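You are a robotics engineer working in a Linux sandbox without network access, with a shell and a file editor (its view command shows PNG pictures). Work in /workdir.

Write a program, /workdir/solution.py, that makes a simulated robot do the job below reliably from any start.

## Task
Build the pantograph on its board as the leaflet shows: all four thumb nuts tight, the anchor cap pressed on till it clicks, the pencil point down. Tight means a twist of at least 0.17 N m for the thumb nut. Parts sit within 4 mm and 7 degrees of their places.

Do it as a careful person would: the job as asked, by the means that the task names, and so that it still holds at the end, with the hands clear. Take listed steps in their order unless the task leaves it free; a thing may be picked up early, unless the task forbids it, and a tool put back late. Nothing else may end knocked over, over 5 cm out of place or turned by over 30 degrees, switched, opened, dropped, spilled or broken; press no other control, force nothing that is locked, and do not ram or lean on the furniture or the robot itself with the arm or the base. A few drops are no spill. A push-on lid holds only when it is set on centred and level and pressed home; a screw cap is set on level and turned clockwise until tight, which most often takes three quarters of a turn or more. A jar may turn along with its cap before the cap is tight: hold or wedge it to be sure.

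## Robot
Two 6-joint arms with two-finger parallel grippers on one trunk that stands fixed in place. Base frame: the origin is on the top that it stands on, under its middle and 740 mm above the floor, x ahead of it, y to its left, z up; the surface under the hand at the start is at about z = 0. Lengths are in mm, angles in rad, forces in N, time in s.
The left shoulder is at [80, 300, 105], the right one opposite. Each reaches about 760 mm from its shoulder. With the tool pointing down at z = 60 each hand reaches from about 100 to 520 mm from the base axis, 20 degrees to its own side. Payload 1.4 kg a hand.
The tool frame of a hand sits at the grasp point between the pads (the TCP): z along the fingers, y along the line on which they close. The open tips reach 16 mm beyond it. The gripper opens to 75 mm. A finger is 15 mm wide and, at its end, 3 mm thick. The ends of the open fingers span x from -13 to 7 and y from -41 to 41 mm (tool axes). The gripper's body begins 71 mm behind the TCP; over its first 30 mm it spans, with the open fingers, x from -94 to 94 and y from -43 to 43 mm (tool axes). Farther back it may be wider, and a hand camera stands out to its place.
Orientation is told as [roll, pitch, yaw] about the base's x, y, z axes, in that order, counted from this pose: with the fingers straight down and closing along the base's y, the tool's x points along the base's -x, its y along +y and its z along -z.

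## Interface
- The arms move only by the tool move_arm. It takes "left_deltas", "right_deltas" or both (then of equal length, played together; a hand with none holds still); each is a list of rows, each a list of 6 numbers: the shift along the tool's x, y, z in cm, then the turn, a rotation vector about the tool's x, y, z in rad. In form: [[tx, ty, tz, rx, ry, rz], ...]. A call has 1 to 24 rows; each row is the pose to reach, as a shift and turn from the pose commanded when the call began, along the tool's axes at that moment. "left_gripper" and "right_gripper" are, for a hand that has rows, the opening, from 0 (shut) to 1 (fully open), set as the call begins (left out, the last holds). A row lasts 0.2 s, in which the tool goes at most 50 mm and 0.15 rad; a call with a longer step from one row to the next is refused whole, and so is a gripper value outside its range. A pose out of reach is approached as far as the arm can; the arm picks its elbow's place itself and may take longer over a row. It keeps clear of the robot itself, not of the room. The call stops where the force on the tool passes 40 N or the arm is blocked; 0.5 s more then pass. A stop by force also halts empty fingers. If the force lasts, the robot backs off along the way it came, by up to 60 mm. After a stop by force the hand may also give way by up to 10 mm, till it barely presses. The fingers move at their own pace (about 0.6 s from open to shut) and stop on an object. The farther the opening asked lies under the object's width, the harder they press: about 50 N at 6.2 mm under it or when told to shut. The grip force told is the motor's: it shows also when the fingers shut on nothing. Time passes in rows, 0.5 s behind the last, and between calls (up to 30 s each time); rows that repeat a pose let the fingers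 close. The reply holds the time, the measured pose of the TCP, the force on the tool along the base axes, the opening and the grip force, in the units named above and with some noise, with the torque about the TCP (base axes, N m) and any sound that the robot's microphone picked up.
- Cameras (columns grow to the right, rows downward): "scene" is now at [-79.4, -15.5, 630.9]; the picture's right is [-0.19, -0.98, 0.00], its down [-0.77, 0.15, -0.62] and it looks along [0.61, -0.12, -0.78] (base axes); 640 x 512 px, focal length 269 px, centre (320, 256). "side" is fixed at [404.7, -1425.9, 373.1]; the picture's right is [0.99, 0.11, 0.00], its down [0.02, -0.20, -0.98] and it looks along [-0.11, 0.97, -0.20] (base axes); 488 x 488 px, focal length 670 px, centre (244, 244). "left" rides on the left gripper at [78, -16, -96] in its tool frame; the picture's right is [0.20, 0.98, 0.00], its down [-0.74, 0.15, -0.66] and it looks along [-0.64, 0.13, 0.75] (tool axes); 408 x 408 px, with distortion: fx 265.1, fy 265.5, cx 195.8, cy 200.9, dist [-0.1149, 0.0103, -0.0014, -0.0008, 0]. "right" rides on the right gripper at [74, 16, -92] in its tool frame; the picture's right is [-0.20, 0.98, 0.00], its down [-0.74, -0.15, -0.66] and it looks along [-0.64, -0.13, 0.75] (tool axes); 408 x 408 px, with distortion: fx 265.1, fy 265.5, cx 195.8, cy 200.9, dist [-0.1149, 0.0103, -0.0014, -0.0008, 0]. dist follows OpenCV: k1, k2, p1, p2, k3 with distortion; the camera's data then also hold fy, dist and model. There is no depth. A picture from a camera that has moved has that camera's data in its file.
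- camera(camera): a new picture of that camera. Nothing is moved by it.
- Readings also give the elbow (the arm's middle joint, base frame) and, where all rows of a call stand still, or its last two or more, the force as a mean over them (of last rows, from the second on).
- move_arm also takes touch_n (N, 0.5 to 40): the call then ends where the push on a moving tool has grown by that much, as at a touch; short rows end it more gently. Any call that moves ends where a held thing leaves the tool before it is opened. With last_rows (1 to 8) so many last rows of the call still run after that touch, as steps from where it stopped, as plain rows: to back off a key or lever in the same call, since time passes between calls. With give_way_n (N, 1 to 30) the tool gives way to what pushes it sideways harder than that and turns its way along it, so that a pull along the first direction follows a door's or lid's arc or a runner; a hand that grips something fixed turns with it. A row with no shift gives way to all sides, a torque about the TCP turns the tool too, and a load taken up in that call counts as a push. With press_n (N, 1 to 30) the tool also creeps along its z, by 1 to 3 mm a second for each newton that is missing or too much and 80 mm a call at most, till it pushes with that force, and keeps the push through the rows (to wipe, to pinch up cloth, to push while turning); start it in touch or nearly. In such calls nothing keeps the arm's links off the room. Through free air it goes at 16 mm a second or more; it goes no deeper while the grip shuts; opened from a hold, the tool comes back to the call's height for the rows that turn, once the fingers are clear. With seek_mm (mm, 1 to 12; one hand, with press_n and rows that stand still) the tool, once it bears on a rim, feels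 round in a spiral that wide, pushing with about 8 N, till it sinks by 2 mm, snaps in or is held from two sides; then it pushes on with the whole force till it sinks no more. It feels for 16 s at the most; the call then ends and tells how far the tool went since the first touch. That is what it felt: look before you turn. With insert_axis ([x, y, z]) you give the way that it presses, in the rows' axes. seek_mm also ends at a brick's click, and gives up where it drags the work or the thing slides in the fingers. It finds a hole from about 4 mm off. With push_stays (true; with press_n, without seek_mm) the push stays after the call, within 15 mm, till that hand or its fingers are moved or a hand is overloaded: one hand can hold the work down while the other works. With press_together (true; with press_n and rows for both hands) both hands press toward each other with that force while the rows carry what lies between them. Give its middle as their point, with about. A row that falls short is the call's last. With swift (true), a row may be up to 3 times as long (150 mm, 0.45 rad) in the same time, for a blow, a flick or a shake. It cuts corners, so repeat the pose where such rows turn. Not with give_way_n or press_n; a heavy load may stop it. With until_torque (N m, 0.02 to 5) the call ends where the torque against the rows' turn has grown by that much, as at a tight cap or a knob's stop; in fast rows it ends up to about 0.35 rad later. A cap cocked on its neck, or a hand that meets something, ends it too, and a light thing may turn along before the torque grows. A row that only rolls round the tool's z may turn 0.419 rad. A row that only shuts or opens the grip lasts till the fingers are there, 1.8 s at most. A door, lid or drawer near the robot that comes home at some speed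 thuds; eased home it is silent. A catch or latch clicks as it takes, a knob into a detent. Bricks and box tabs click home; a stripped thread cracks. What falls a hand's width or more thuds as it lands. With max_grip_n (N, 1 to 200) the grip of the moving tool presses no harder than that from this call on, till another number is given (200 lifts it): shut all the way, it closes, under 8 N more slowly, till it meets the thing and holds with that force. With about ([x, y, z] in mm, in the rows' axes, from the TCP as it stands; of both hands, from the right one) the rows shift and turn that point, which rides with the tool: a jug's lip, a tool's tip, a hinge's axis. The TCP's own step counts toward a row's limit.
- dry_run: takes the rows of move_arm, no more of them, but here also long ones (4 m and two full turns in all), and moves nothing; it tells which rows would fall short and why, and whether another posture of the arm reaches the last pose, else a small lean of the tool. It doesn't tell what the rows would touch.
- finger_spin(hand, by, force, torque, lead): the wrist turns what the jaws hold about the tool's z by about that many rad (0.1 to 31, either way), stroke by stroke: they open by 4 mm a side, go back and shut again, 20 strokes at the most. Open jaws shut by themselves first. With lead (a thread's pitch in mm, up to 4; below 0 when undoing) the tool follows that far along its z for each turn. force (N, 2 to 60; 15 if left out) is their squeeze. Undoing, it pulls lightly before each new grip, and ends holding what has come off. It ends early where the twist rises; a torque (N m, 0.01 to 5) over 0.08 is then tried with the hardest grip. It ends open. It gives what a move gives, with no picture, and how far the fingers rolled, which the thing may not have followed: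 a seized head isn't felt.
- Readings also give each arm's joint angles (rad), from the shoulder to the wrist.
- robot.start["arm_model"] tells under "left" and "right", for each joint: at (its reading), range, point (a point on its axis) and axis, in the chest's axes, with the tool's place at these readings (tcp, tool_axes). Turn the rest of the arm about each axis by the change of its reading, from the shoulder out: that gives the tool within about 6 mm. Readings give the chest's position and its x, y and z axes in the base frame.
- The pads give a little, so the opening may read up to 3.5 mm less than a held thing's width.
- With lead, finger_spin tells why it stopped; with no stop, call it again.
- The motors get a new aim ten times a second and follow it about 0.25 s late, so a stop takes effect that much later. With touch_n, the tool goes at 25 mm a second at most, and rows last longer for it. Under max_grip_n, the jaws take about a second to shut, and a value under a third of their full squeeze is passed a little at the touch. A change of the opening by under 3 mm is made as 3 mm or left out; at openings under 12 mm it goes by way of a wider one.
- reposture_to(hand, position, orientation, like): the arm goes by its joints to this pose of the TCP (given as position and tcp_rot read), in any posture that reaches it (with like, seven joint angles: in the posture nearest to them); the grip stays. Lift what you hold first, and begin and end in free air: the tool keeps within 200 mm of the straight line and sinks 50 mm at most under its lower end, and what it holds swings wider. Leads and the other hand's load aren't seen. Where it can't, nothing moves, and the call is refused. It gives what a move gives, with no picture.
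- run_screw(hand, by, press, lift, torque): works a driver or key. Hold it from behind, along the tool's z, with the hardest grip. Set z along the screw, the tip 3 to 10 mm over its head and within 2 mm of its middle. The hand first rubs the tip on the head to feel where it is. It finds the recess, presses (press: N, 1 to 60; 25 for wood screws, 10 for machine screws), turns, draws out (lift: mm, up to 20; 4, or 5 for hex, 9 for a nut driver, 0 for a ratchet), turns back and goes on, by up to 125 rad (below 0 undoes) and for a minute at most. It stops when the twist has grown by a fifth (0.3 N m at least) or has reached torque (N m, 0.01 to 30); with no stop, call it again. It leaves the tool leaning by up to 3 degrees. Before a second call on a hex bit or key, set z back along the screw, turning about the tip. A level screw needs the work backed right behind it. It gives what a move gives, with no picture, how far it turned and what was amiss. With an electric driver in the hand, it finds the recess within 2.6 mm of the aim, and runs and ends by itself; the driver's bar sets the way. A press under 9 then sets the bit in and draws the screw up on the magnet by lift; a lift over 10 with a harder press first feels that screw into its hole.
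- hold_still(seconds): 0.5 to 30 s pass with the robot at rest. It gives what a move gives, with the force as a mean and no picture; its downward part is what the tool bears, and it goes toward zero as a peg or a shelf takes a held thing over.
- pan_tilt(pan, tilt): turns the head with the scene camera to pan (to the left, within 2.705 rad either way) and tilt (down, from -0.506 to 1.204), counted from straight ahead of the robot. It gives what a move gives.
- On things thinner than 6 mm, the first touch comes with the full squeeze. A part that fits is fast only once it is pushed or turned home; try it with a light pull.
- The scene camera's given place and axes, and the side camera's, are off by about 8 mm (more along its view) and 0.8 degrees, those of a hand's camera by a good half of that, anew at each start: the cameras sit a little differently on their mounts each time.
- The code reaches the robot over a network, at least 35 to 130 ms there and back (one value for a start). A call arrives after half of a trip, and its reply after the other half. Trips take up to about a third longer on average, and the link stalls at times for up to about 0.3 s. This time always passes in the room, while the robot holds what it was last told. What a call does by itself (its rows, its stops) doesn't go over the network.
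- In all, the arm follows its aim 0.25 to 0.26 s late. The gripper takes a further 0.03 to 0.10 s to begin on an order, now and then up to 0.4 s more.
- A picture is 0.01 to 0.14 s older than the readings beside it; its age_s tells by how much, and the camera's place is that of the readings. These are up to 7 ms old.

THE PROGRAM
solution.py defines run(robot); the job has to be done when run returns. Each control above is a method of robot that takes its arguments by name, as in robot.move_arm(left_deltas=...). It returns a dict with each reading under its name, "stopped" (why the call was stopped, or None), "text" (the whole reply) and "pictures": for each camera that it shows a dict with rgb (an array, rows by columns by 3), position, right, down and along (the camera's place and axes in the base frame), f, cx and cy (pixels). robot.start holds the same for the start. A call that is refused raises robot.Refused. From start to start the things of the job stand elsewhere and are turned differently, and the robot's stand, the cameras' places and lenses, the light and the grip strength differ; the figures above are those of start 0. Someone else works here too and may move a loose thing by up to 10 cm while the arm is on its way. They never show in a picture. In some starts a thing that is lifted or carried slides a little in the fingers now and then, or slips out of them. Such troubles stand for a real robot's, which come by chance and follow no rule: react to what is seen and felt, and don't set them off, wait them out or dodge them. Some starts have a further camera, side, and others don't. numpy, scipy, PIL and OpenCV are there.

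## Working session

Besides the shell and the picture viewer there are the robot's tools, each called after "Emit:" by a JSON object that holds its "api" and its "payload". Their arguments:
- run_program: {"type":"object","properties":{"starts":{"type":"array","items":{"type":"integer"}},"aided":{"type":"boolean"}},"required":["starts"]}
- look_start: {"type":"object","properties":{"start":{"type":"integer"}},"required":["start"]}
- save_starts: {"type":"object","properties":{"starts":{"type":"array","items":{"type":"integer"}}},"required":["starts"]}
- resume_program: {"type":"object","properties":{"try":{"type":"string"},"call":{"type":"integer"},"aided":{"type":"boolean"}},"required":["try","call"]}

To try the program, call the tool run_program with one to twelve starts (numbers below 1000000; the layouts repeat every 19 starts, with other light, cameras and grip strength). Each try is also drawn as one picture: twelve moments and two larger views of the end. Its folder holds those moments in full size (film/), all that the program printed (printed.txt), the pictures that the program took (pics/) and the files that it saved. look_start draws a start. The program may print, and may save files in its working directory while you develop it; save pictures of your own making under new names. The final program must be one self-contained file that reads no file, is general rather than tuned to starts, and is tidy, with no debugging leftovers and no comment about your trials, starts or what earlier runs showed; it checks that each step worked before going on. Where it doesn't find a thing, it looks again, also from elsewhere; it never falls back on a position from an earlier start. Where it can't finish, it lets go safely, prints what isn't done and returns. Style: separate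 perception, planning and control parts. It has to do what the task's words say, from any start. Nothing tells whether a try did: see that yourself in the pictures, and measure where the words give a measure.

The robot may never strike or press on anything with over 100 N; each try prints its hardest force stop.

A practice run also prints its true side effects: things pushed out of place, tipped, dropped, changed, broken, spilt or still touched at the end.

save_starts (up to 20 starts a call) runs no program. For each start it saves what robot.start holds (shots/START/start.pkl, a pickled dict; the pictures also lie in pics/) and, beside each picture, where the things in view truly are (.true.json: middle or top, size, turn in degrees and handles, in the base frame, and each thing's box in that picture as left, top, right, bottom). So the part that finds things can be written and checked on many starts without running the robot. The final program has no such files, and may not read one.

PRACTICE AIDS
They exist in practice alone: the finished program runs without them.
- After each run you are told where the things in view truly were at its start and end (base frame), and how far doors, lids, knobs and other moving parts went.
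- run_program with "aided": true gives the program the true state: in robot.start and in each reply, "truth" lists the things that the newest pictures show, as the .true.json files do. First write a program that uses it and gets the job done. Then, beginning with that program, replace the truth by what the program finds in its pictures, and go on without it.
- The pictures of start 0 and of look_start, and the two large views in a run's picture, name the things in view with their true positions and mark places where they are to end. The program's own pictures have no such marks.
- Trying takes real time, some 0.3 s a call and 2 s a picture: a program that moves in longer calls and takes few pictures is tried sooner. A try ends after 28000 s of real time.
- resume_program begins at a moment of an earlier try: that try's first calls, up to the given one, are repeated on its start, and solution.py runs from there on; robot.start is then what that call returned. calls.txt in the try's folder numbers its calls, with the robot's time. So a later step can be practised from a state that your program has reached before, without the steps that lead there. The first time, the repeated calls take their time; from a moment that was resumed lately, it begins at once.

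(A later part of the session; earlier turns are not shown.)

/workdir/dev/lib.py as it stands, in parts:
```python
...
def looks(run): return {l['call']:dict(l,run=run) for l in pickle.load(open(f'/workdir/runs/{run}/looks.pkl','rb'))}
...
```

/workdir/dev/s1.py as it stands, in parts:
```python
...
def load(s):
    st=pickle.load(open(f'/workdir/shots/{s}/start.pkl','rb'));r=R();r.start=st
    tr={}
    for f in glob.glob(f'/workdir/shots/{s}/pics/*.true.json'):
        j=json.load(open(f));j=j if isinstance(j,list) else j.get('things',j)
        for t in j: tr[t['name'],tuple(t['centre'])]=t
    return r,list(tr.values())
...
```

```bash
cd /workdir; cat src/f_bench.py; cat dev/hooks.py; cat exp/f4.py
```

```text
# ======================================================================================================
# Perception: keeping track of the things on the table
# ======================================================================================================

PART_NAMES = ('pencil', 'socket bar', 'plain long bar', *['short bar'] * 2, 'tracer pivot', *['black pivot'] * 3,
              *['thumb nut'] * 4, 'anchor cap')
FACING_ROBOT = np.arange(-130, -49, 4) * DEG


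class Bench:
    """The robot's two hands and all that it knows of the table. seated holds the parts that are built in, and
    astray tells that a board is no longer where it is thought to be."""

    def __init__(self, robot):
        self.robot, self.world = robot, World()
        add = self.world.add
        self.hands = [Hand(robot, self.world, name) for name in HANDS]
        for hand, other in zip(self.hands, self.hands[::-1]):
            hand.other = other
        self.head = add('head', [], None, np.eye(4))
        self.head_camera = add('camera', [], self.head, np.eye(4), spread(6, 6, 11, 0.01, 0.01, 0.01))
        self.stand, self.leaflet = add('stand', stand_solids(), None, np.eye(4)), add('leaflet', leaflet_solids())
        self.board = add('pantograph board', board_solids())
        self.rack, self.tray = add('bar board', rack_solids()), add('pivot board', tray_solids())
        self.boards = [self.board, self.rack, self.tray]
        self.parts = [add(name, KINDS[name].solids) for name in PART_NAMES]
        self.seated, self.astray, self.view = [], False, None

    def pose(self, body):
        return self.world.pose(body)

    def middle(self, part):
        return carry(self.pose(part), part.kind.middle)

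    def loose(self):
        return [part for part in self.parts if part not in self.seated and all(part is not hand.held for hand in self.hands)]

    def board_near(self, place):
        return min(self.boards, key=lambda board: apart(place_of(board.pose), place))

    def forget(self, body):
        self.world.put(body, None, None, np.zeros((6, 6)))

    def unsettle(self, body, distance, angle):
        self.world.doubt(body, sliding(self.pose(body), distance, angle))

    def lay(self, part, pose, covariance):
        """Starts the estimate of a loose part, counted from the board that it lies on, if any."""
        under = [board for board in self.boards
                 if (np.abs(place_of(inverse(self.pose(board)) @ pose)) < board.solids[0].vertices.max(0))[:2].all()]
        parent = under[0] if under else None
        self.world.put(part, parent, inverse(self.pose(parent)) @ pose, covariance)

    def gripped(self, hand, part, grip):
        """The part is now between the jaws, which have centred it and laid their faces against it."""
        world = self.world
        world.hand_over(part, hand.model)
        hand.held = part
        say('in hand', twist_of(part.pose @ grip) * [1, 1, 1, 1e3, 1e3, 1e3])  # DEV
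        axes = adjoint(grip @ shift(0, 0, 8))
        world.doubt(part, axes @ spread(0.4, 2, 0.3, 0.04, 0.01, 0.04) @ axes.T)
        world.doubt(part, spread(0, 0, 0, 0, 0, 0.2 * part.kind.is_pivot))
        trust = np.diag([0, 1 / 0.2 ** 2, 0, 1 / 0.006 ** 2, 0, part.kind.is_bar / 0.006 ** 2])
        back = np.linalg.inv(axes)
        world.fuse(hand.model, part, inverse(grip), back.T @ trust @ back, np.zeros((6, 6)))

    # Measuring things that are about where they are thought to be

    def fit(self, body, extra=0.0, whole=False):
        """Fits a body to the newest view; extra is more doubt about its pose."""
        pose, matrix = self.world.between(self.view.camera, body)
        covariance = matrix @ self.world.covariance @ matrix.T + extra
        fit = track(self.view, body, pose, covariance, whole)
        log_fit(self.view, body, pose, covariance, fit)  # DEV
        return fit

    def measure(self, body, extra=None, least=0.0):
        """Takes a good fit into the estimate. Where the body is not where it should be, tries with extra doubt."""
        fit, camera = self.fit(body), self.view.camera
        if extra is not None and fit.expected > 12 and fit.quality < 0.7:
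            first, second = self.fit(body, whole=True), self.fit(body, extra, whole=True)
            if second.quality > max(first.quality + 0.2, 0.72) and second.support > first.support + 6:
                say('MOVED', body.name, twist_of(inverse(first.pose) @ second.pose) * [1, 1, 1, 1e3, 1e3, 1e3])  # DEV
                self.world.doubt(body, extra)
                self.world.fuse(camera, body, second.seen, second.information, spread(*[0.5] * 3, *[0.003] * 3))
                fit = self.fit(body)
        if fit.good and fit.quality > least:
            floor = spread(*[0.05] * 3, *[2e-4] * 3) if body in self.boards else spread(*[0.2] * 3, *[0.005] * 3)
            self.world.fuse(camera, body, fit.seen, fit.information, floor)
        return fit

    def look(self, hand, part=None, extra=None):
        """Takes a picture with the hand's camera, measures the boards and what is built, and gives the part's fit."""
        view = self.view = View(self.world, hand.camera, self.robot.camera(camera=hand.name)['pictures'][hand.name])
        if hand.held is None and hand.width > 12 and hand.finger_looks < 6:
            hand.finger_looks += 1
            for finger in hand.fingers:
                self.measure(finger)
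            view.mask_fingers()

        def distance(body):
            return np.linalg.norm(place_of(view.pose_of(body)))

        for board in sorted(self.boards, key=distance):
            if distance(board) < 420:
                self.follow_board(board)
        for other in self.seated:
            if other is not part and distance(other) < 240:
                self.measure(other)
        fit = part and self.measure(part, extra)
        log_look(self, hand)  # DEV
        return fit

    def follow_board(self, board):
        for distance, angle in ((6, 0.04), (20, 0.08)):
            fit = self.measure(board, sliding(self.pose(board), distance, angle))
            if fit.expected < 50 or fit.quality > 0.25:
                return
        if not self.astray:
            self.astray = True
            raise Setback(f'the {board.name} is no longer where it was')

    # Finding things

    def survey(self, pan=0.0):
        """Takes a picture from the head, and finds in it the boards and parts that are not where they were."""
        self.robot.pan_tilt(pan=pan, tilt=1.0)
        picture = self.robot.camera(camera='scene')['pictures']['scene']
        self.head.pose = camera_pose(picture)
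        self.view = View(self.world, self.head_camera, picture)
        self.find_boards()
        if all(board.known for board in self.boards):
            self.find_parts()
        log_look(self, None)  # DEV

    def find_boards(self):
        view, lost = self.view, [board for board in self.boards if not (board.known and self.measure(board).good)]
        if not lost:
            return
        colours = Colours(view)

        def matches(board, woods, top, count):
            found = sightings(view, colours.evidence(*woods), board.solids[0].vertices, top, FACING_ROBOT, 6, count)
            return [pose @ shift(0, 0, -top) for score, pose in found if score > 0.25]

        walnut, pine = matches(self.board, ['walnut'], BOARD_TOP, 1), matches(self.rack, ['pine', 'beech'], PINE_TOP, 2)
        if self.rack.known:
            pine.sort(key=lambda pose: apart(place_of(pose), place_of(self.rack.pose)))
        else:
            beech, back = colours.evidence('beech'), inverse(self.pose(view.camera))
            pine.sort(key=lambda pose: -beech[view.silhouette([(self.rack.solids[0], back @ pose)], 0)].mean())
        for board, pose in [*zip([self.board], walnut), *zip([self.rack, self.tray], pine if len(pine) == 2 else [])]:
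            if board in lost:
                self.world.put(board, None, pose, sliding(pose, 7, 0.04))
                self.measure(board)
        if self.board.known and not self.leaflet.known:
            pose = self.board.pose @ shift(25, 160, 0)
            self.world.put(self.leaflet, None, pose, spread(40, 22, 0.1, 1e-3, 1e-3, 0.06))
            fit = max((self.fit(self.leaflet) for _ in range(4)), key=lambda fit: fit.support)
            self.leaflet.pose = self.pose(view.camera) @ fit.pose if fit.quality > 0.3 else pose

    def find_parts(self, but=None):
        """Forgets the loose parts that the newest view does not show in their places, and seeks those that are lost."""
        colours, loose = Colours(self.view), [part for part in self.loose() if part is not but]
        terrain = Terrain(self.world, loose)
        for part in loose:
            if part.known and plausibility(self.view, colours.unexplained(part), part, self.view.pose_of(part)) < 0.1:
                self.forget(part)
        for part in loose:
            if not part.known:
                self.find(part, colours.unexplained(part), terrain)

    def find(self, part, evidence, terrain):
        """Lays a part where it best fits the newest view, lying in its usual way; a place far from its board counts less."""
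        def score(pose):
            return plausibility(self.view, evidence, part, inverse(self.pose(self.view.camera)) @ pose)

        poses = [pose for _, sighting in part_sightings(self.view, evidence, part, 3)
                 for pose, _ in self.ways_to_lie(terrain, part, sighting, 2 if part.name == 'socket bar' else 1)]
        ways = [(np.nan_to_num(score(pose)) * np.interp(apart(place_of(pose), self.home(part)), (350, 600), (1, 0.15)), pose)
                for pose in poses]
        ways += [(max(0.3, 3 * np.nan_to_num(score(pose), nan=1)), pose) for pose in self.in_tube(part)]
        best, pose = max(ways, key=lambda way: way[0], default=(0, None))
        say('found', part.name, '%.2f' % best, pose is not None and (place_of(pose), tilt_of(pose) / DEG))  # DEV
        if best > 0.15:
            self.lay(part, pose, sliding(pose, 4, 0.05))

    def home(self, part):
        return place_of((self.rack if part.kind.is_bar else self.tray).pose)

    def shows(self, part):
        """Whether the newest view has the part's colours where the part should be, or cannot tell."""
        return not likeness(self.view, Colours(self.view).unexplained(part), part, self.view.pose_of(part)) < 0.2

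    def in_tube(self, part):
        return [self.pose(self.tray) @ shift(*TUBE_SITE, TUBE_FLOOR)] if part.name == 'pencil' else []

    def ways_to_lie(self, terrain, part, sighting, most=None):
        eye = place_of(self.pose(self.view.camera))
        return [(pose, steady) for attitude, steady in attitudes(part.kind, yaw_of(sighting))[:most]
                for pose in resting_poses(terrain, part.kind, eye, sighting, attitude)]

    def sight(self, part, place):
        """Where the newest view shows something like the part, as near to a place as may be."""
        found = part_sightings(self.view, Colours(self.view).unexplained(part), part, 4)
        return max(found, key=lambda pair: pair[0] - apart(place_of(pair[1]), place) / 80, default=(0, None))[1]

    def guesses(self, part, sighting):
        """The ways that the part may lie at a sighting."""
        near = self.board_near(place_of(sighting))
        ways = self.ways_to_lie(Terrain(self.world, self.loose()), part, sighting)
        ways += [(pose, False) for pose in self.in_tube(part) if apart(place_of(pose), place_of(sighting)) < 70]
        self.lay(part, sighting, sliding(sighting, 4, 0.05))
        return [Guess(self.world, part, near, pose, steady) for pose, steady in ways]

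    def weed(self, guesses, count):
        """Tests guesses against the newest view and keeps the best."""
        evidence = Colours(self.view).unexplained(guesses[0].part) if guesses else None
        return sorted((guess for guess in guesses if guess.test(self.view, evidence)), key=lambda guess: -guess.score)[:count]

    def adopt(self, guess):
        """Takes a guess for the truth; another part that was thought to be there is not."""
        part, pose = guess.part, self.pose(guess.near) @ guess.settled()
        self.lay(part, pose, guess.doubt(pose))
        self.measure(part, least=0.7)
        for other in self.loose():
            if other is not part and other.known and apart(self.middle(other), self.middle(part)) < 17:
                self.forget(other)


# ---------------------------------------------------------------- development hooks
import pickle, sys, time, os
np.set_printoptions(precision=2, suppress=True, linewidth=200)
DEV = dict(t=0.0, n=0, fits=[], calls=0, moves=[], draw=True, t0=time.process_time())
def say(*a):
    with open('log.txt', 'a') as f: print('%6.1f c%d' % (DEV['t'], DEV['calls']), *a, file=f)
def tell(*a):
    say(*a); print('%.0f' % DEV['t'], *a, flush=True)
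class Counting:
    def __init__(s, robot): s.r = robot; s.start = robot.start; s.Refused = robot.Refused
    def __getattr__(s, name):
        f = getattr(s.r, name)
        def call(**k):
            o = f(**k); DEV['calls'] += 1
            if 't' in o: DEV['t'] = o['t']
            if 'truth' in o: DEV['truth'] = o['truth']
            DEV['last'] = o
            return o
        return call
def log_move(hand, before, chunk):
    DEV['moves'].append((DEV['t'], hand.name, before[0], before[1], np.array(chunk), hand.joints.copy(), np.r_[hand.reply[hand.name + '_contact_force'], hand.reply[hand.name + '_torque']]))
    if hand.reply['stopped']: say('STOPPED', hand.reply['text'][-300:])
def log_fit(view, body, pose, cov, fit):
    DEV['fits'].append((body, pose, cov, fit))
def overlay(view, items, scale=2):
    im = (255 * (((view.image - 10) / 255).clip(0, 1)) ** .8).astype(np.uint8)[..., ::-1]
    im = cv2.resize(im, None, fx=scale, fy=scale, interpolation=cv2.INTER_CUBIC)
    for body, pose in items:
        o = Outline(view, body, pose)
        if len(o.points) < 1: continue
        seen, found, off, n = o.measure(pose, 2); px = o.trace(pose)[0]
        for p, s, f, d in zip(px, seen, found, off):
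            if s: cv2.circle(im, tuple((((p + .5) * scale - .5) * 8).round().astype(int).tolist()), 6, (0, 255, 0) if f and abs(d) < .9 else (0, 0, 255), -1, shift=3)
    return im[::-1, ::-1].copy() if im.shape[0] == im.shape[1] else im
def log_look(bench, hand):
    DEV['n'] += 1
    txt = []; view = bench.view
    W = bench.world; ix = W.bodies.index
    DEV.setdefault('looks', []).append(dict(call=DEV['calls'], info=view.info, cam=ix(view.camera), hand=hand and hand.name, tool=hand and hand.tool, held=hand and hand.held and ix(hand.held),
        bodies=[(b.name, W.pose(b) if b.known else None, ix(b.parent) if isinstance(b.parent, Body) else None) for b in W.bodies],
        fits=[(ix(b), p, c, f.pose, f.support, f.expected) for b, p, c, f in DEV['fits']], truth=DEV.get('truth')))
    for body, pose, cov, fit in DEV['fits']:
        if fit.expected > 8:
            d = twist_of(inverse(pose) @ fit.pose)
            txt.append('%s%s %.0f q%.2f d%.1f/%.0f' % ('' if fit.good else '!', body.name.replace('pantograph ', '').replace(' ', '_'), fit.expected, fit.quality, np.linalg.norm(d[:3]), 1000 * np.linalg.norm(d[3:])))
    shown = list(dict.fromkeys([f[0] for f in DEV['fits'] if f[0].known] + ([] if hand else [p for p in bench.parts if p.known])))
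    DEV['fits'] = []
    say('  look %d %s:' % (DEV['calls'], hand.name[0] if hand else 's'), '; '.join(txt))
    if DEV['draw']:
        cv2.imwrite('o%04d.jpg' % DEV['calls'], overlay(view, [(b, view.pose_of(b)) for b in shown]), [cv2.IMWRITE_JPEG_QUALITY, 85])
def log_guesses(bench, guesses):
    say('  guesses', len(guesses), guesses and guesses[0].part.kind.is_bar and guesses[0].ends, ' | '.join('%.2f %s%.0f z%.0f %s' % (g.score, 'S' if g.steady else 'u', tilt_of(g.pose) / DEG, carry(g.pose, g.part.kind.skin)[:, 2].min(), g.dev) for g in guesses[:4]).replace('np.float64', ''))
TRUE_NAME = {'black pivot': 'pivot', 'pencil': 'thick pencil'}
def truth_of(bench, part, truth=None):
    """the nearest true thing of this kind, and its offset from the estimate (relative to the nearest board seen)"""
    tr = truth or DEV.get('truth', []); c = [t for t in tr if t['name'] == TRUE_NAME.get(part.name, part.name)]
    if not c or not part.known: return None
    sk = carry(bench.pose(part), part.kind.skin); mid = (sk.min(0) + sk.max(0)) / 2
    bs = [(b, t) for b in bench.boards for t in tr if t['name'] == b.name]
    if bs:
        b, t = min(bs, key=lambda bt: apart(place_of(bt[0].pose), mid))
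        mid = carry(shift(*t['centre'][:2], 0) @ turn(Z * t['yaw'] * DEG) @ inverse(b.pose), mid)
    t = min(c, key=lambda t: apart(t['centre'], mid))
    return 'true-est %s low %.1f/%.1f tilt %s/%.0f' % ((np.array(t['centre'][:2]) - mid[:2]).round(1), t['foot_top_z'][0], sk[:, 2].min(), t['tilt'], tilt_of(bench.pose(part)) / DEG)
def true_offsets(name, site):
    tr = DEV.get('truth', []); b = [t for t in tr if t['name'] == 'pantograph board']
    if not b: return None
    B = shift(*b[0]['centre'][:2], 0) @ turn(Z * b[0]['yaw'] * DEG); p = carry(B, [*SITES[site], 0])
    c = [t for t in tr if t['name'] == TRUE_NAME.get(name, name)]
    if not c: return None
    t = min(c, key=lambda t: np.linalg.norm(np.array(t['centre'][:2]) - p[:2]))
    return 'true off %s z %s tilt %s yaw %s board %s %s' % ((np.array(t['centre'][:2]) - p[:2]).round(1), t['foot_top_z'], t['tilt'], t['yaw'] - b[0]['yaw'], b[0]['centre'][:2], b[0]['yaw'])
class _P(pickle.Pickler):
    def persistent_id(s, o):
        if isinstance(o, Counting): return ('robot',)
        if isinstance(o, type) and globals().get(o.__name__) is o and o.__module__ == __name__: return ('class', o.__name__)
class _U(pickle.Unpickler):
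    def persistent_load(s, p): return s.robot if p[0] == 'robot' else globals()[p[1]]
def checkpoint(state):
    with open('state%d.pkl' % DEV['calls'], 'wb') as f: _P(f).dump((state, DEV['calls'], DEV['t']))
    pickle.dump(DEV['moves'], open('moves.pkl', 'wb')); pickle.dump(DEV.get('looks'), open('looks.pkl', 'wb'))
    say('CHECKPOINT', DEV['calls'], 'cpu %.0f' % (time.process_time() - DEV['t0']))
def restore(robot, path):
    u = _U(open(path, 'rb')); u.robot = robot; state, DEV['calls'], DEV['t'] = u.load()
    bench = state if isinstance(state, Bench) else state.bench
    for p in bench.parts: p.solids = KINDS[p.name].solids
    bench.board.solids, bench.rack.solids, bench.tray.solids = board_solids(), rack_solids(), tray_solids()
    for h in bench.hands:
        h.palm.solids = palm_solids()
        for f, s in zip(h.fingers, (1, -1)): f.solids = finger_solids(s)
    return state
def probe(bench, hand, nut):
    if not os.path.exists('/workdir/tmp/probe'): return
    path = hand.arc(hand.tool, bench.middle(nut), -4 * DEG, 0.035); aims = hand.leading(path); q = hand.joints[5]; hand.send(aims + aims[-1:] * 2)
    tell('PROBE Tz', hand.reply[hand.name + '_torque'][2], 'lag %.0f turned %.1f' % ((hand.aim - hand.joints)[5] * 1e3, (hand.joints[5] - q) / DEG))

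import traceback
def log_mishap(m):
    if not isinstance(m, Setback): tell(traceback.format_exc()[-700:])
    tell('SETBACK', str(m)[:110])
def run(robot):
    robot = Counting(robot)
    bench, steps = Bench(robot), leaflet_steps()
    bench.steps = steps
    persist(bench, functools.partial(prepare, bench)); checkpoint(bench)
    def job(seat, attempt):
        if not any(h.held for h in bench.hands): fetch(bench, seat, attempt)
        hand = seat.transfer.hand; part = hand.held; t = seat.transfer.target
        place = shift(-25, 0, 0) @ shift(0, 0, BOARD_TOP - t[2, 3]) @ t
        set_down(bench, hand, place)
        bench.lay(part, place, sliding(place, 2, 0.01)); bench.seated.append(part); bench.look(hand)
        tell('GOT', seat.name[-3:], attempt, truth_of(bench, part).split('low')[1])
    for seat in steps[8:13]:
        seat.guide = None
        try: persist(bench, functools.partial(job, seat))
        except MISHAPS as m: tell('GAVE UP', m)
        checkpoint(bench)
    withdraw(bench); checkpoint(bench)
```

```bash
cd /workdir/dev; cat lg; cat p3.py; ./lg 033_2 165 190 'look' 330; grep -h STOPPED ../runs/033_start*/log.txt | cut -c1-360
```

```text
#!/bin/bash
# lg RUN_START t0 t1 [grep -v pattern] [width]
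sed 's/np.float64//g; s/array//g; s/  */ /g' /workdir/runs/${1/_/_start}/log.txt | awk -v a=$2 -v b=$3 '$1>=a && $1<=b' | grep -Ev "${4:-zzzz}" | cut -c1-${5:-220}
exec(open('lib.py').read())
np.set_printoptions(precision=1)
run=sys.argv[1].replace('_','_start');t0,t1=map(float,sys.argv[2:4])
M=pickle.load(open(f'/workdir/runs/{run}/moves.pkl','rb'))
for t,h,q0,aim0,chunk,q1,F in M:
    if t0<=t<=t1:
        print('%.1f'%t,h,'q0',(q0*1e3).round(),'dq',((q1-q0)*1e3).round(),'F',F)
        if len(sys.argv)>4: print(((chunk-q0)*1e3).round()[-8:])
 165.3 c72 before grip true-est [ 0.3 -0.9] low 18.0/18.0 tilt 0/0
 167.6 c74 gripped 23.4 51.1
 167.6 c74 in hand [-0.38 -0.27 0.65 0.81 3.96 -0.86]
 169.6 c76 grip check [-0.86 0.05 0.3 2.08 0.61 -3.82] true-est [ 0.4 -1.5] low 38.0/38.0 tilt 0/0
 174.7 c78 grip check [-0.61 -0.04 0.44 0.11 -0.7 -0.42] true-est [1.3 2.1] low 40.0/40.8 tilt 1/1
 180.2 c80 set down true-est [0.8 1.9] low 20.0/19.9 tilt 1/1
 181.1 c81 STOPPED .1]
 181.1 c81 SETBACK the left arm was stopped: stopped in row 2 (left hand): the force on the tool passed its limit at 40 N (the re
 274.1 c138 STOPPED 105.1]
 426.6 c197 STOPPED .0]
 142.2 c69 STOPPED 1, 105.1]
 181.1 c81 STOPPED .1]
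 617.5 c295 STOPPED 0, 105.1]
 171.9 c76 STOPPED .1, 105.0]
 312.9 c143 STOPPED .0]
 486.4 c219 STOPPED .0]
  85.2 c37 STOPPED 3.9]
```

```bash
cd /workdir/dev; python p3.py 033_2 168 186 v; sed -n 75,86p ../runs/033_start2/calls.txt | cut -c1-400
```

```text
169.6 left q0 [-985.  830. -580. -667.   30.  103.] dq [ -1.  -1. -78.  81.   2.  -0.] F [-2.9  5.1 -1.  -0.  -0.  -0. ]
[[   0.   -3.  -42.   45.   -0.   -0.]
 [   0.   -6.  -58.   61.   -0.   -0.]
 [   0.    4.  -74.   77.   -0.   -0.]
 [   1.   24.  -91.   93.   -0.   -1.]
 [   1.   25. -103.   98.   -0.   -1.]
 [   1.   25. -103.   98.   -0.   -1.]
 [   1.    2.  -82.   81.   -0.   -1.]]
174.7 left q0 [-986.  830. -657. -585.   31.  103.] dq [ 418. -537.  813.   72.  384. 1266.] F [ 2.9 -1.8 -0.8  0.   0.  -0. ]
[[ 335. -445.  646.   72.  325. 1029.]
 [ 363. -481.  700.   76.  351. 1112.]
 [ 391. -517.  754.   81.  376. 1195.]
 [ 415. -548.  801.   84.  392. 1249.]
 [ 427. -563.  824.   85.  400. 1273.]
 [ 431. -569.  832.   85.  401. 1278.]
 [ 431. -569.  832.   85.  401. 1278.]
 [ 426. -551.  817.   68.  386. 1264.]]
177.2 left q0 [-568.  293.  156. -513.  415. 1369.] dq [ 10.   5.  66. -90.   0. -10.] F [-0.6  1.6 -0.4 -0.  -0.  -0.1]
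[[   8.   14.   28.  -42.    9.   -5.]
 [  10.   19.   39.  -56.   16.  -10.]
 [  12.   20.   50.  -71.   17.  -15.]
 [  14.   21.   60.  -85.   17.  -16.]
 [  17.   23.   71. -100.   18.  -16.]
 [  18.   23.   79. -104.   18.  -16.]
 [  18.   23.   79. -104.   18.  -16.]
 [  13.    5.   64.  -87.    3.   -2.]]
180.2 left q0 [-559.  297.  222. -603.  415. 1359.] dq [ -2.  25. -17.  18.   1.   1.] F [-5.5  2.5 12.2 -0.1 -0.1  0. ]
[[ 0. 54.  0.  0.  0.  0.]
 [ 0. 61.  0.  0.  0.  0.]
 [ 0. 68.  0.  0.  0.  0.]
 [ 0. 75.  0.  0.  0.  0.]
 [ 0. 82.  0.  0.  0.  0.]
 [ 0. 89.  0.  0.  0.  0.]
 [ 0. 94.  0.  0.  0.  0.]
 [ 0. 94.  0.  0.  0.  0.]]
181.1 left q0 [-560.  322.  205. -585.  416. 1359.] dq [-0.  8. -2.  6.  1. -3.] F [-1.7  0.   3.2 -0.1 -0.1  0. ]
[[0. 0. 0. 0. 0. 0.]
 [0. 0. 0. 0. 0. 0.]]
182.8 left q0 [-561.  330.  202. -578.  417. 1357.] dq [-0.  1. -1. -2. -0. -1.] F [ 0.2 -1.4  0.3  0.  -0.   0. ]
[[ 1.  0.  1. -1. -0. -1.]
 [ 1.  0.  1. -1. -0. -1.]]
184.8 left q0 [-562.  331.  201. -580.  417. 1357.] dq [-27. -15. -84. 122.  -1.  36.] F [ 3.7 -3.4  1.7  0.   0.   0. ]
[[-13. -26. -38.  61.   5.  28.]
 [-24. -35. -61.  98.  13.  39.]
 [-33. -42. -82. 122.  16.  46.]
 [-37. -45. -93. 133.  17.  49.]
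 [-38. -46. -97. 135.  13.  50.]
 [-38. -46. -97. 135.  13.  50.]
 [-33. -28. -76. 118.   2.  36.]]
75 169.6 s move_arm
76 169.7 s camera
77 174.7 s move_arm
78 174.8 s camera
79 177.2 s move_arm
80 180.2 s move_arm
81 181.1 s move_arm
82 181.8 s reposture_to
83 182.8 s move_arm
84 184.8 s move_arm
85 187.6 s move_arm
86 192.6 s move_arm
```

```bash
cd /workdir/dev; grep -B3 -A2 STOPPED ../runs/033_start*/log.txt | grep -v "look " | sed 's#../runs/033_start##' | cut -c1-230; cat ../runs/033_start2/printed.txt
```

```text
12/log.txt- 267.9 c135 grip check [-0.09 -0.01  0.16  0.34  4.72 -0.01] true-est [0.9 0.1] low 41.0/41.8 tilt 1/1
12/log.txt- 273.1 c137 set down true-est [0.9 0.4] low 20.0/18.5 tilt 2/2
12/log.txt: 274.1 c138 STOPPED 105.1]
12/log.txt-chest axes: [[1.0, 0.0, 0.0], [0.0, 1.0, 0.0], [0.0, 0.0, 1.0]]
12/log.txt-head pan, tilt: [-0.401, 1.002]
--
15/log.txt- 420.5 c194 grip check [ 0.13 -0.05  0.26 -0.76  3.84  0.18] true-est [1.1 1.7] low 42.0/43.7 tilt 1/1
15/log.txt- 425.8 c196 set down true-est [1.6 2. ] low 20.0/20.7 tilt 2/3
15/log.txt: 426.6 c197 STOPPED .0]
15/log.txt-chest axes: [[1.0, 0.0, 0.0001], [0.0, 1.0, 0.0], [-0.0001, 0.0, 1.0]]
15/log.txt-head pan, tilt: [0.4, 0.998]
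--
16/log.txt- 136.1 c66 grip check [-0.03 -0.01 -0.05  0.34 12.47 -0.34] true-est [0.1 1.3] low 46.0/45.9 tilt 0/0
16/log.txt- 141.3 c68 set down true-est [-0.6  1.1] low 20.0/19.0 tilt 1/1
16/log.txt: 142.2 c69 STOPPED 1, 105.1]
16/log.txt-chest axes: [[1.0, 0.0, 0.0], [0.0, 1.0, 0.0], [0.0, 0.0, 1.0]]
16/log.txt-head pan, tilt: [0.0, 1.002]
--
2/log.txt- 174.7 c78 grip check [-0.61 -0.04  0.44  0.11 -0.7  -0.42] true-est [1.3 2.1] low 40.0/40.8 tilt 1/1
2/log.txt- 180.2 c80 set down true-est [0.8 1.9] low 20.0/19.9 tilt 1/1
2/log.txt: 181.1 c81 STOPPED .1]
2/log.txt-chest axes: [[1.0, 0.0, 0.0001], [0.0, 1.0, 0.0], [-0.0001, 0.0, 1.0]]
2/log.txt-head pan, tilt: [0.002, 1.0]
--
2/log.txt- 611.1 c292 grip check [-0.25  0.    0.21  0.18  2.77 -0.43] true-est [-0.1 -0.1] low 45.0/45.7 tilt 0/1
2/log.txt- 616.7 c294 set down true-est [-0.4 -1.5] low 20.0/18.9 tilt 7/7
2/log.txt: 617.5 c295 STOPPED 0, 105.1]
2/log.txt-chest axes: [[1.0, 0.0, 0.0], [0.0, 1.0, 0.0], [0.0, 0.0, 1.0]]
2/log.txt-head pan, tilt: [-0.398, 1.0]
--
3/log.txt- 165.8 c73 grip check [ 0.06  0.05  0.22 -1.34  8.59 -0.59] true-est [1.1 0.9] low 42.0/43.5 tilt 1/1
3/log.txt- 171.2 c75 set down true-est [1.7 1.3] low 19.0/18.2 tilt 5/6
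3/log.txt: 171.9 c76 STOPPED .1, 105.0]
3/log.txt-chest axes: [[1.0, 0.0, 0.0], [0.0, 1.0, 0.0], [0.0, 0.0, 1.0]]
3/log.txt-head pan, tilt: [0.4, 0.998]
--
3/log.txt- 306.9 c140 grip check [-0.45 -0.12 -0.3  -1.82  4.69 -0.06] true-est [1.1 1.3] low 40.0/43.3 tilt 1/1
3/log.txt- 312.1 c142 set down true-est [0.7 1.3] low 20.0/21.0 tilt 2/2
3/log.txt: 312.9 c143 STOPPED .0]
3/log.txt-chest axes: [[1.0, 0.0, 0.0001], [0.0, 1.0, 0.0], [-0.0001, 0.0, 1.0]]
3/log.txt-head pan, tilt: [0.4, 0.998]
--
3/log.txt- 471.2 c210 grip check [ 0.65  0.14 -0.   -0.44  1.36  0.05] true-est [-0.6 -0.9] low 41.0/41.6 tilt 0/1
3/log.txt- 485.6 c218 set down true-est [0.3 0.2] low 34.0/31.2 tilt 3/5
3/log.txt: 486.4 c219 STOPPED .0]
3/log.txt-chest axes: [[1.0, 0.0, 0.0001], [0.0, 1.0, 0.0], [-0.0001, 0.0, 1.0]]
3/log.txt-head pan, tilt: [0.4, 0.998]
--
8/log.txt-  79.0 c33 in hand [ 0.04  0.78 -0.23 -0.37  0.17  7.91]
8/log.txt-  81.0 c35 grip check [-0.33 -0.    0.13 -0.01 -7.18 -0.68] true-est [ 1.4 -0.3] low 36.0/35.9 tilt 1/0
8/log.txt:  85.2 c37 STOPPED 3.9]
8/log.txt-right joints allow a turn about the tool's z of: [2.269, -2.094]
8/log.txt-chest position: [0.1, -0.1, 105.0]
111 GOT nut 0  20.0/20.0 tilt 0/0
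181 SETBACK the left arm was stopped: stopped in row 2 (left hand): the force on the tool passed its limit at 40 N (the re
317 GOT nut 1  20.0/20.0 tilt 0/0
449 GOT nut 0  20.0/20.0 tilt 0/0
502 GOT nut 0  20.0/20.0 tilt 0/0
618 SETBACK the left arm was stopped: stopped in row 2 (left hand): the force on the tool passed its limit at 40 N (the re
680 GOT cap 1  20.0/20.0 tilt 0/0
```

```bash
cd /workdir/dev; cat ../runs/033_start8/printed.txt; ./lg 033_8 60 125 'zzz' 260;  python p3.py 033_8 78 90 v
```

```text
85 SETBACK the right arm was stopped: stopped in row 5 (right hand): the held thing left the tool; the commanded pose is 
159 GOT nut 1  20.0/20.0 tilt 0/0
268 GOT nut 0  20.0/20.0 tilt 0/0
328 GOT nut 0  20.0/20.0 tilt 0/0
368 SETBACK the thumb nut is no longer where it was
485 GOT nut 1  20.0/20.0 tilt 0/0
549 GOT cap 0  20.0/20.0 tilt 0/0
 63.2 c24 look 24 r: finger 79 q0.81 d0.0/1; finger 79 q0.86 d0.0/1; pivot_board 26 q0.79 d1.3/2
 63.2 c24 guesses 12 False 0.98 S0 z18 [((0.93), 0.88), ((0.96), 0.93)] | 0.95 u2 z18 [((0.97), 0.91), ((0.96), 0.93)] | 0.94 u2 z18 [((0.94), 0.91), ((0.96), 0.93)] | 0.93 u3 z18 [((0.94), 0.91), ((0.96), 0.93)]
 63.2 c24 ADOPTED thumb nut true-est [1.3 0.1] low 18.0/18.1 tilt 0/0
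 63.2 c24 found tracer pivot 0.60 (([ 434.37, -371.91, -0.1 ]), (0.0))
 63.2 c24 found black pivot 0.50 (([ 379.47, -599.75, -0.1 ]), (0.0))
 63.2 c24 PLAN thumb nut cost 7.6 take 0.3 direct 9.0 right relay grip [ 0. 0. 19.] lean -0 q [-0.19 0.03 0.57 -0.63 0.01 0.07] [ 1.45 0.67 -0.24 -0.46 0.02 0.08]
 72.1 c26 look 26 r: thumb_nut 52 q0.94 d0.5/368; finger 77 q0.85 d0.0/1; finger 80 q0.86 d0.1/0; pivot_board 45 q0.91 d2.3/5; thumb_nut 51 q0.76 d0.5/3
 74.2 c28 look 28 r: finger 77 q0.83 d0.0/1; finger 80 q0.86 d0.1/0; pivot_board 41 q0.90 d0.7/2; thumb_nut 51 q0.67 d0.3/22; thumb_nut 51 q0.67 d0.3/22; thumb_nut 51 q0.65 d0.3/32
 76.7 c30 look 30 r: pivot_board 28 q0.97 d0.2/1; thumb_nut 51 q0.75 d0.3/29
 76.7 c31 look 31 r: pivot_board 28 q0.94 d0.1/0; thumb_nut 51 q0.75 d0.3/17
 76.7 c31 before grip true-est [ 1. -0.] low 18.0/18.2 tilt 0/0
 79.0 c33 gripped 23.8 53.8
 79.0 c33 in hand [ 0.04 0.78 -0.23 -0.37 0.17 7.91]
 81.0 c35 look 35 r: pivot_board 31 q0.97 d1.0/3; thumb_nut 30 q0.58 d0.4/10; thumb_nut 30 q0.58 d0.3/10; thumb_nut 30 q0.58 d0.3/65
 81.0 c35 grip check [-0.33 -0. 0.13 -0.01 -7.18 -0.68] true-est [ 1.4 -0.3] low 36.0/35.9 tilt 1/0
 85.2 c37 STOPPED 3.9]
 85.2 c37 SETBACK the right arm was stopped: stopped in row 5 (right hand): the held thing left the tool; the commanded pose is 
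 91.9 c42 look 42 r: pivot_board 72 q0.88 d1.8/3; board 33 q0.92 d1.8/1
 91.9 c42 guesses 12 False 0.87 S0 z18 [((0.74), 0.89)] | 0.86 u5 z25 [((0.79), 0.94)] | 0.85 u2 z22 [((0.77), 0.93)] | 0.85 u5 z21 [((0.77), 0.93)]
 98.5 c44 look 44 r: pivot_board 32 q0.94 d0.8/2
 98.5 c44 guesses 12 False 0.90 S0 z18 [((0.74), 0.89), ((0.83), 0.89)] | 0.88 u4 z18 [((0.77), 0.92), ((0.92), 0.9)] | 0.88 u3 z18 [((0.77), 0.93), ((0.91), 0.9)] | 0.87 u4 z18 [((0.75), 0.94), ((0.91), 0.9)]
 98.5 c44 ADOPTED thumb nut true-est [0.3 0.2] low 18.0/18.1 tilt 0/0
 98.5 c44 found thumb nut 0.85 (([ 314.1 , -295.18, 18. ]), (0.0))
 98.5 c44 PLAN thumb nut cost 8.3 take 2.9 direct 8.3 left final grip [-6. 0. 20.11] lean -30 q [-1.12 0.86 -0.61 -0.78 -0.02 -0.04] [-0.62 0.18 0.29 -0.53 0.51 1.42]
78.1 right q0 [-191.   31.  572. -633.    4.   81.] dq [-0. -0.  0. -0.  0.  0.] F [-0.7  0.  -0.4  0.   0.  -0. ]
[[ 3.  1.  0.  0. -1. -1.]
 [ 3.  1.  0.  0. -1. -1.]]
79.0 right q0 [-191.   30.  572. -633.    5.   81.] dq [0. 0. 0. 0. 0. 0.] F [ 0.3  0.2  0.7 -0.   0.  -0. ]
[[ 3.  1. -0.  0. -1. -2.]
 [ 3.  1. -0.  0. -1. -2.]]
81.0 right q0 [-191.   30.  572. -633.    5.   81.] dq [  1. -14. -59.  83.  -1.  -2.] F [ 0.4 -0.4 -0.9 -0.  -0.  -0. ]
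[[  0. -21. -35.  45.   0.  -0.]
 [  0. -27. -46.  62.   0.  -0.]
 [  0. -31. -58.  78.   0.  -1.]
 [  1. -36. -70.  95.   0.  -1.]
 [  1. -39. -79. 100.   0.  -1.]
 [  1. -39. -79. 100.   0.  -1.]
 [  1. -25. -58.  83.   0.  -1.]]
83.0 right q0 [-191.   17.  513. -550.    4.   79.] dq [ -1.  -4. -42.  55.   1.   1.] F [ 0.5 -1.1 -0.3  0.   0.   0. ]
[[  0. -22. -42.  55.   0.  -0.]
 [  0. -26. -56.  68.   0.  -0.]
 [  0. -28. -61.  71.   0.  -0.]
 [  0. -28. -61.  71.   0.  -0.]
 [  0. -13. -40.  54.   0.  -0.]]
85.2 right q0 [-192.   13.  471. -495.    5.   80.] dq [ 480.  188. -256.   74.   12.   -0.] F [-0.1  0.3  0.4 -0.  -0.  -0. ]
[[1637.  663. -902.  245.   33.   21.]
 [1652.  669. -905.  232.   33.   17.]
 [1652.  671. -881.  162.   31.    9.]
 [1653.  673. -811.  135.   22.    2.]
 [1650.  675. -794.  123.   18.   -1.]
 [1650.  675. -789.  121.   18.   -0.]
 [1650.  675. -789.  121.   18.   -0.]
 [1648.  653. -804.  138.   18.    6.]]
87.1 right q0 [ 289.  200.  215. -421.   15.   79.] dq [ 0.  0. -1.  0. -0. -0.] F [-1.7  0.8  0.2  0.   0.   0. ]
[[-1.  0. -0.  0.  2.  1.]
 [-1.  0. -0.  0.  2.  1.]]
89.1 right q0 [ 289.  201.  215. -421.   15.   79.] dq [  -1.   -2. -107.  120.    0.    1.] F [ 0.8  0.  -0.2  0.   0.  -0. ]
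[[   0.  -20.  -45.   61.    0.   -0.]
 [   0.  -24.  -78.   98.    0.   -0.]
 [   0.  -26. -108.  122.    0.   -0.]
 [   0.  -27. -122.  132.    0.   -0.]
 [   0.  -28. -128.  134.    0.   -0.]
 [   0.  -28. -128.  134.    0.   -0.]
 [   0.  -11. -107.  117.    0.   -0.]]
```

```bash
cd /workdir/dev; cat ../runs/033_start15/printed.txt; ./lg 033_15 480 760 'look [0-9]* [lr]' 260 | head -70
```

```text
137 GOT nut 0  20.0/20.0 tilt 0/0
255 GOT nut 0  20.0/20.0 tilt 0/0
308 GOT nut 0  20.0/20.0 tilt 0/0
427 SETBACK the left arm was stopped: stopped in row 2 (left hand): the force on the tool passed its limit at 40 N (the re
484 GOT nut 1  20.0/20.0 tilt 0/0
500 SETBACK a place cannot be looked at
602 SETBACK the anchor cap is not found
703 SETBACK the anchor cap is not found
802 SETBACK the anchor cap is not found
900 SETBACK the anchor cap is not found
998 SETBACK the anchor cap is not found
1096 SETBACK the anchor cap is not found
1096 GAVE UP the anchor cap is not found
 481.3 c228 set down true-est [0.7 1.3] low 20.0/19.4 tilt 3/3
 484.2 c231 GOT nut 1 20.0/20.0 tilt 0/0
 484.2 c231 CHECKPOINT 231 cpu 65
 499.6 c237 SETBACK a place cannot be looked at
 512.8 c244 found black pivot 0.11 (([338.61, 652.2 , -0.1 ]), (0.0))
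 512.8 c244 found anchor cap 0.10 (([315.34, 649.37, 0. ]), (0.0))
 512.8 c244 look 244 s: board 150 q0.97 d0.0/0; bar_board 61 q0.81 d0.2/0; pivot_board 86 q0.93 d0.0/0
 514.9 c246 found black pivot 0.10 (([ 485.14, -245.68, -0.1 ]), (0.0))
 514.9 c246 found anchor cap 0.00 False
 514.9 c246 look 246 s: board 150 q0.99 d0.2/0; bar_board 23 q0.61 d0.0/0; pivot_board 86 q0.93 d0.0/0
 517.4 c248 found black pivot 0.68 (([ 482.57, -247.31, -0.1 ]), (0.0))
 517.4 c248 found anchor cap 0.10 (([315.5 , 648.58, 0. ]), (0.0))
 517.4 c248 look 248 s: board 150 q0.99 d0.1/0; bar_board 60 q0.85 d0.1/0; pivot_board 88 q0.96 d0.1/0
 583.0 c279 guesses 12 False 0.48 S90 z0 [((0.32), 0.52)] | 0.48 S90 z-0 [((0.29), 0.56)] | 0.48 S90 z0 [((0.33), 0.52)] | 0.48 S90 z0 [((0.31), 0.54)]
 589.6 c281 guesses 12 False 0.46 S90 z1 [((0.29), 0.56), ((0.29), 0.48)] | 0.46 S90 z1 [((0.32), 0.52), ((0.29), 0.47)] | 0.46 S90 z1 [((0.32), 0.52), ((0.27), 0.47)] | 0.46 S90 z1 [((0.29), 0.56), ((0.26), 0.47)]
 595.6 c285 guesses 12 False 0.32 S90 z0 [((0.02), 0.5)] | 0.32 S90 z-0 [((0.0), 0.53)] | 0.32 S90 z-0 [((0.0), 0.51)] | 0.32 S90 z-0 [((0.0), 0.51)]
 601.6 c287 guesses 12 False 0.35 S90 z0 [((0.0), 0.53), ((0.18), 0.46)] | 0.33 S90 z0 [((0.0), 0.46), ((0.18), 0.45)] | 0.33 S90 z0 [((0.0), 0.5), ((0.18), 0.39)] | 0.32 S90 z0 [((0.02), 0.5), ((0.15), 0.38)]
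 601.6 c287 SETBACK the anchor cap is not found
 612.6 c293 found anchor cap 0.10 (([474.5 , 708.41, 0. ]), (0.0))
 612.6 c293 look 293 s: board 150 q0.97 d0.0/0; bar_board 61 q0.79 d0.1/0; pivot_board 88 q0.92 d0.0/0
 614.7 c295 found pencil 0.30 (([ 432.66, -240.05, 3.99]), (0.0022314306484820957))
 614.7 c295 found anchor cap 0.00 False
 614.7 c295 look 295 s: board 150 q0.99 d0.0/0; bar_board 23 q0.68 d0.0/0; pivot_board 88 q0.94 d0.0/0
 618.2 c297 found anchor cap 0.09 (([415.64, 630.61, 0. ]), (0.0))
 618.2 c297 look 297 s: board 150 q0.99 d0.0/0; bar_board 60 q0.75 d0.1/0; pivot_board 88 q0.98 d0.0/0
 683.9 c328 guesses 12 False 0.49 S90 z-0 [((0.31), 0.54)] | 0.48 S90 z-0 [((0.32), 0.52)] | 0.48 S90 z-0 [((0.29), 0.55)] | 0.47 S90 z-0 [((0.3), 0.52)]
 690.4 c330 guesses 12 False 0.46 S90 z0 [((0.29), 0.55), ((0.31), 0.47)] | 0.46 S90 z0 [((0.31), 0.54), ((0.28), 0.47)] | 0.46 S90 z0 [((0.32), 0.52), ((0.29), 0.46)] | 0.45 S90 z0 [((0.3), 0.52), ((0.29), 0.47)]
 696.4 c334 guesses 12 False 0.47 S90 z0 [((0.33), 0.49)] | 0.46 S90 z0 [((0.31), 0.49)] | 0.46 S90 z0 [((0.31), 0.49)] | 0.44 S90 z0 [((0.29), 0.48)]
 702.7 c336 guesses 12 False 0.49 S90 z1 [((0.33), 0.49), ((0.36), 0.52)] | 0.48 S90 z1 [((0.31), 0.49), ((0.36), 0.52)] | 0.48 S90 z1 [((0.31), 0.49), ((0.36), 0.52)] | 0.46 S90 z0 [((0.29), 0.48), ((0.27), 0.55)]
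 702.7 c336 SETBACK the anchor cap is not found
 713.5 c342 found anchor cap 0.10 (([474.51, 708.42, 0. ]), (0.0))
 713.5 c342 look 342 s: board 150 q0.99 d0.0/0; bar_board 61 q0.78 d0.1/0; pivot_board 88 q0.89 d0.0/0
 715.6 c344 found pencil 0.30 (([ 432.4 , -240.13, 3.99]), (0.0029973280027219954))
 715.6 c344 found anchor cap 0.00 False
 715.6 c344 look 344 s: board 150 q0.99 d0.0/0; bar_board 23 q0.76 d0.0/0; pivot_board 88 q0.92 d0.0/0
 719.1 c346 found anchor cap 0.09 (([315.54, 646.02, 0. ]), (0.0))
 719.1 c346 look 346 s: board 150 q0.99 d0.0/0; bar_board 60 q0.74 d0.0/0; pivot_board 88 q0.97 d0.0/0
```

```bash
cd /workdir/dev; ./lg 033_15 484 500 'zzz' 260 | head -30; grep "anchor cap" ../runs/033_start15/log.txt | head -8 | cut -c1-200; python - <<'E'
import pickle
L=pickle.load(open('/workdir/runs/033_start15/looks.pkl','rb'))
last=None
for l in L:
    for t in l['truth'] or []:
        if t['name']=='anchor cap':
            k=(t['centre'],t['tilt'])
            if k!=last: print(l['call'],k)
            last=k
E
cat o.py; ls ../runs/033_start15/o02[3-4]*
```

```text
 484.2 c231 look 231 l: board 70 q0.99 d0.5/2; thumb_nut 42 q0.84 d0.1/0; thumb_nut 46 q0.63 d0.2/0; thumb_nut 50 q0.88 d2.3/0
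 484.2 c231 GOT nut 1 20.0/20.0 tilt 0/0
 484.2 c231 CHECKPOINT 231 cpu 65
 499.6 c237 look 237 r: 
 499.6 c237 SETBACK a place cannot be looked at
  16.4 c8 found anchor cap 0.83 (array([ 223.28, -318.23,    0.  ]), np.float64(0.0))
  26.1 c10 found anchor cap 0.85 (array([ 243.66, -317.46,    0.  ]), np.float64(0.0))
 512.8 c244 found anchor cap 0.10 (array([315.34, 649.37,   0.  ]), np.float64(0.0))
 514.9 c246 found anchor cap 0.00 False
 517.4 c248 found anchor cap 0.10 (array([315.5 , 648.58,   0.  ]), np.float64(0.0))
 601.6 c287 SETBACK the anchor cap is not found
 612.6 c293 found anchor cap 0.10 (array([474.5 , 708.41,   0.  ]), np.float64(0.0))
 614.7 c295 found anchor cap 0.00 False
8 ([239.0, -320.0, 9.0], 88)
237 ([171.0, -342.0, 9.0], 87)
# o.py RUN call call ... [RUN call ...] : overlays side by side
import cv2,numpy as np,sys,glob
ims=[];size=int(sys.argv[1]) if sys.argv[1].isdigit() and '_' not in sys.argv[1] else 600
for a in sys.argv[1+sys.argv[1].isdigit():]:
    if '_' in a: run=a if 'start' in a else a.replace('_','_start');continue
    im=cv2.imread(f'/workdir/runs/{run}/o{int(a):04d}.jpg');im=cv2.resize(im,(size,size),interpolation=cv2.INTER_AREA);cv2.putText(im,run+' '+a,(3,15),0,.5,(0,0,255),1);ims.append(im)
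c=min(len(ims),1800//size)
while len(ims)%c: ims.append(ims[0]*0)
cv2.imwrite('/workdir/tmp/s.png',np.vstack([np.hstack(ims[k:k+c]) for k in range(0,len(ims),c)]))
../runs/033_start15/o0231.jpg
../runs/033_start15/o0237.jpg
../runs/033_start15/o0244.jpg
../runs/033_start15/o0246.jpg
../runs/033_start15/o0248.jpg
```

```bash
cd /workdir/dev; python o.py 600 033_15 237 244 246
```

```text
(no output)
```

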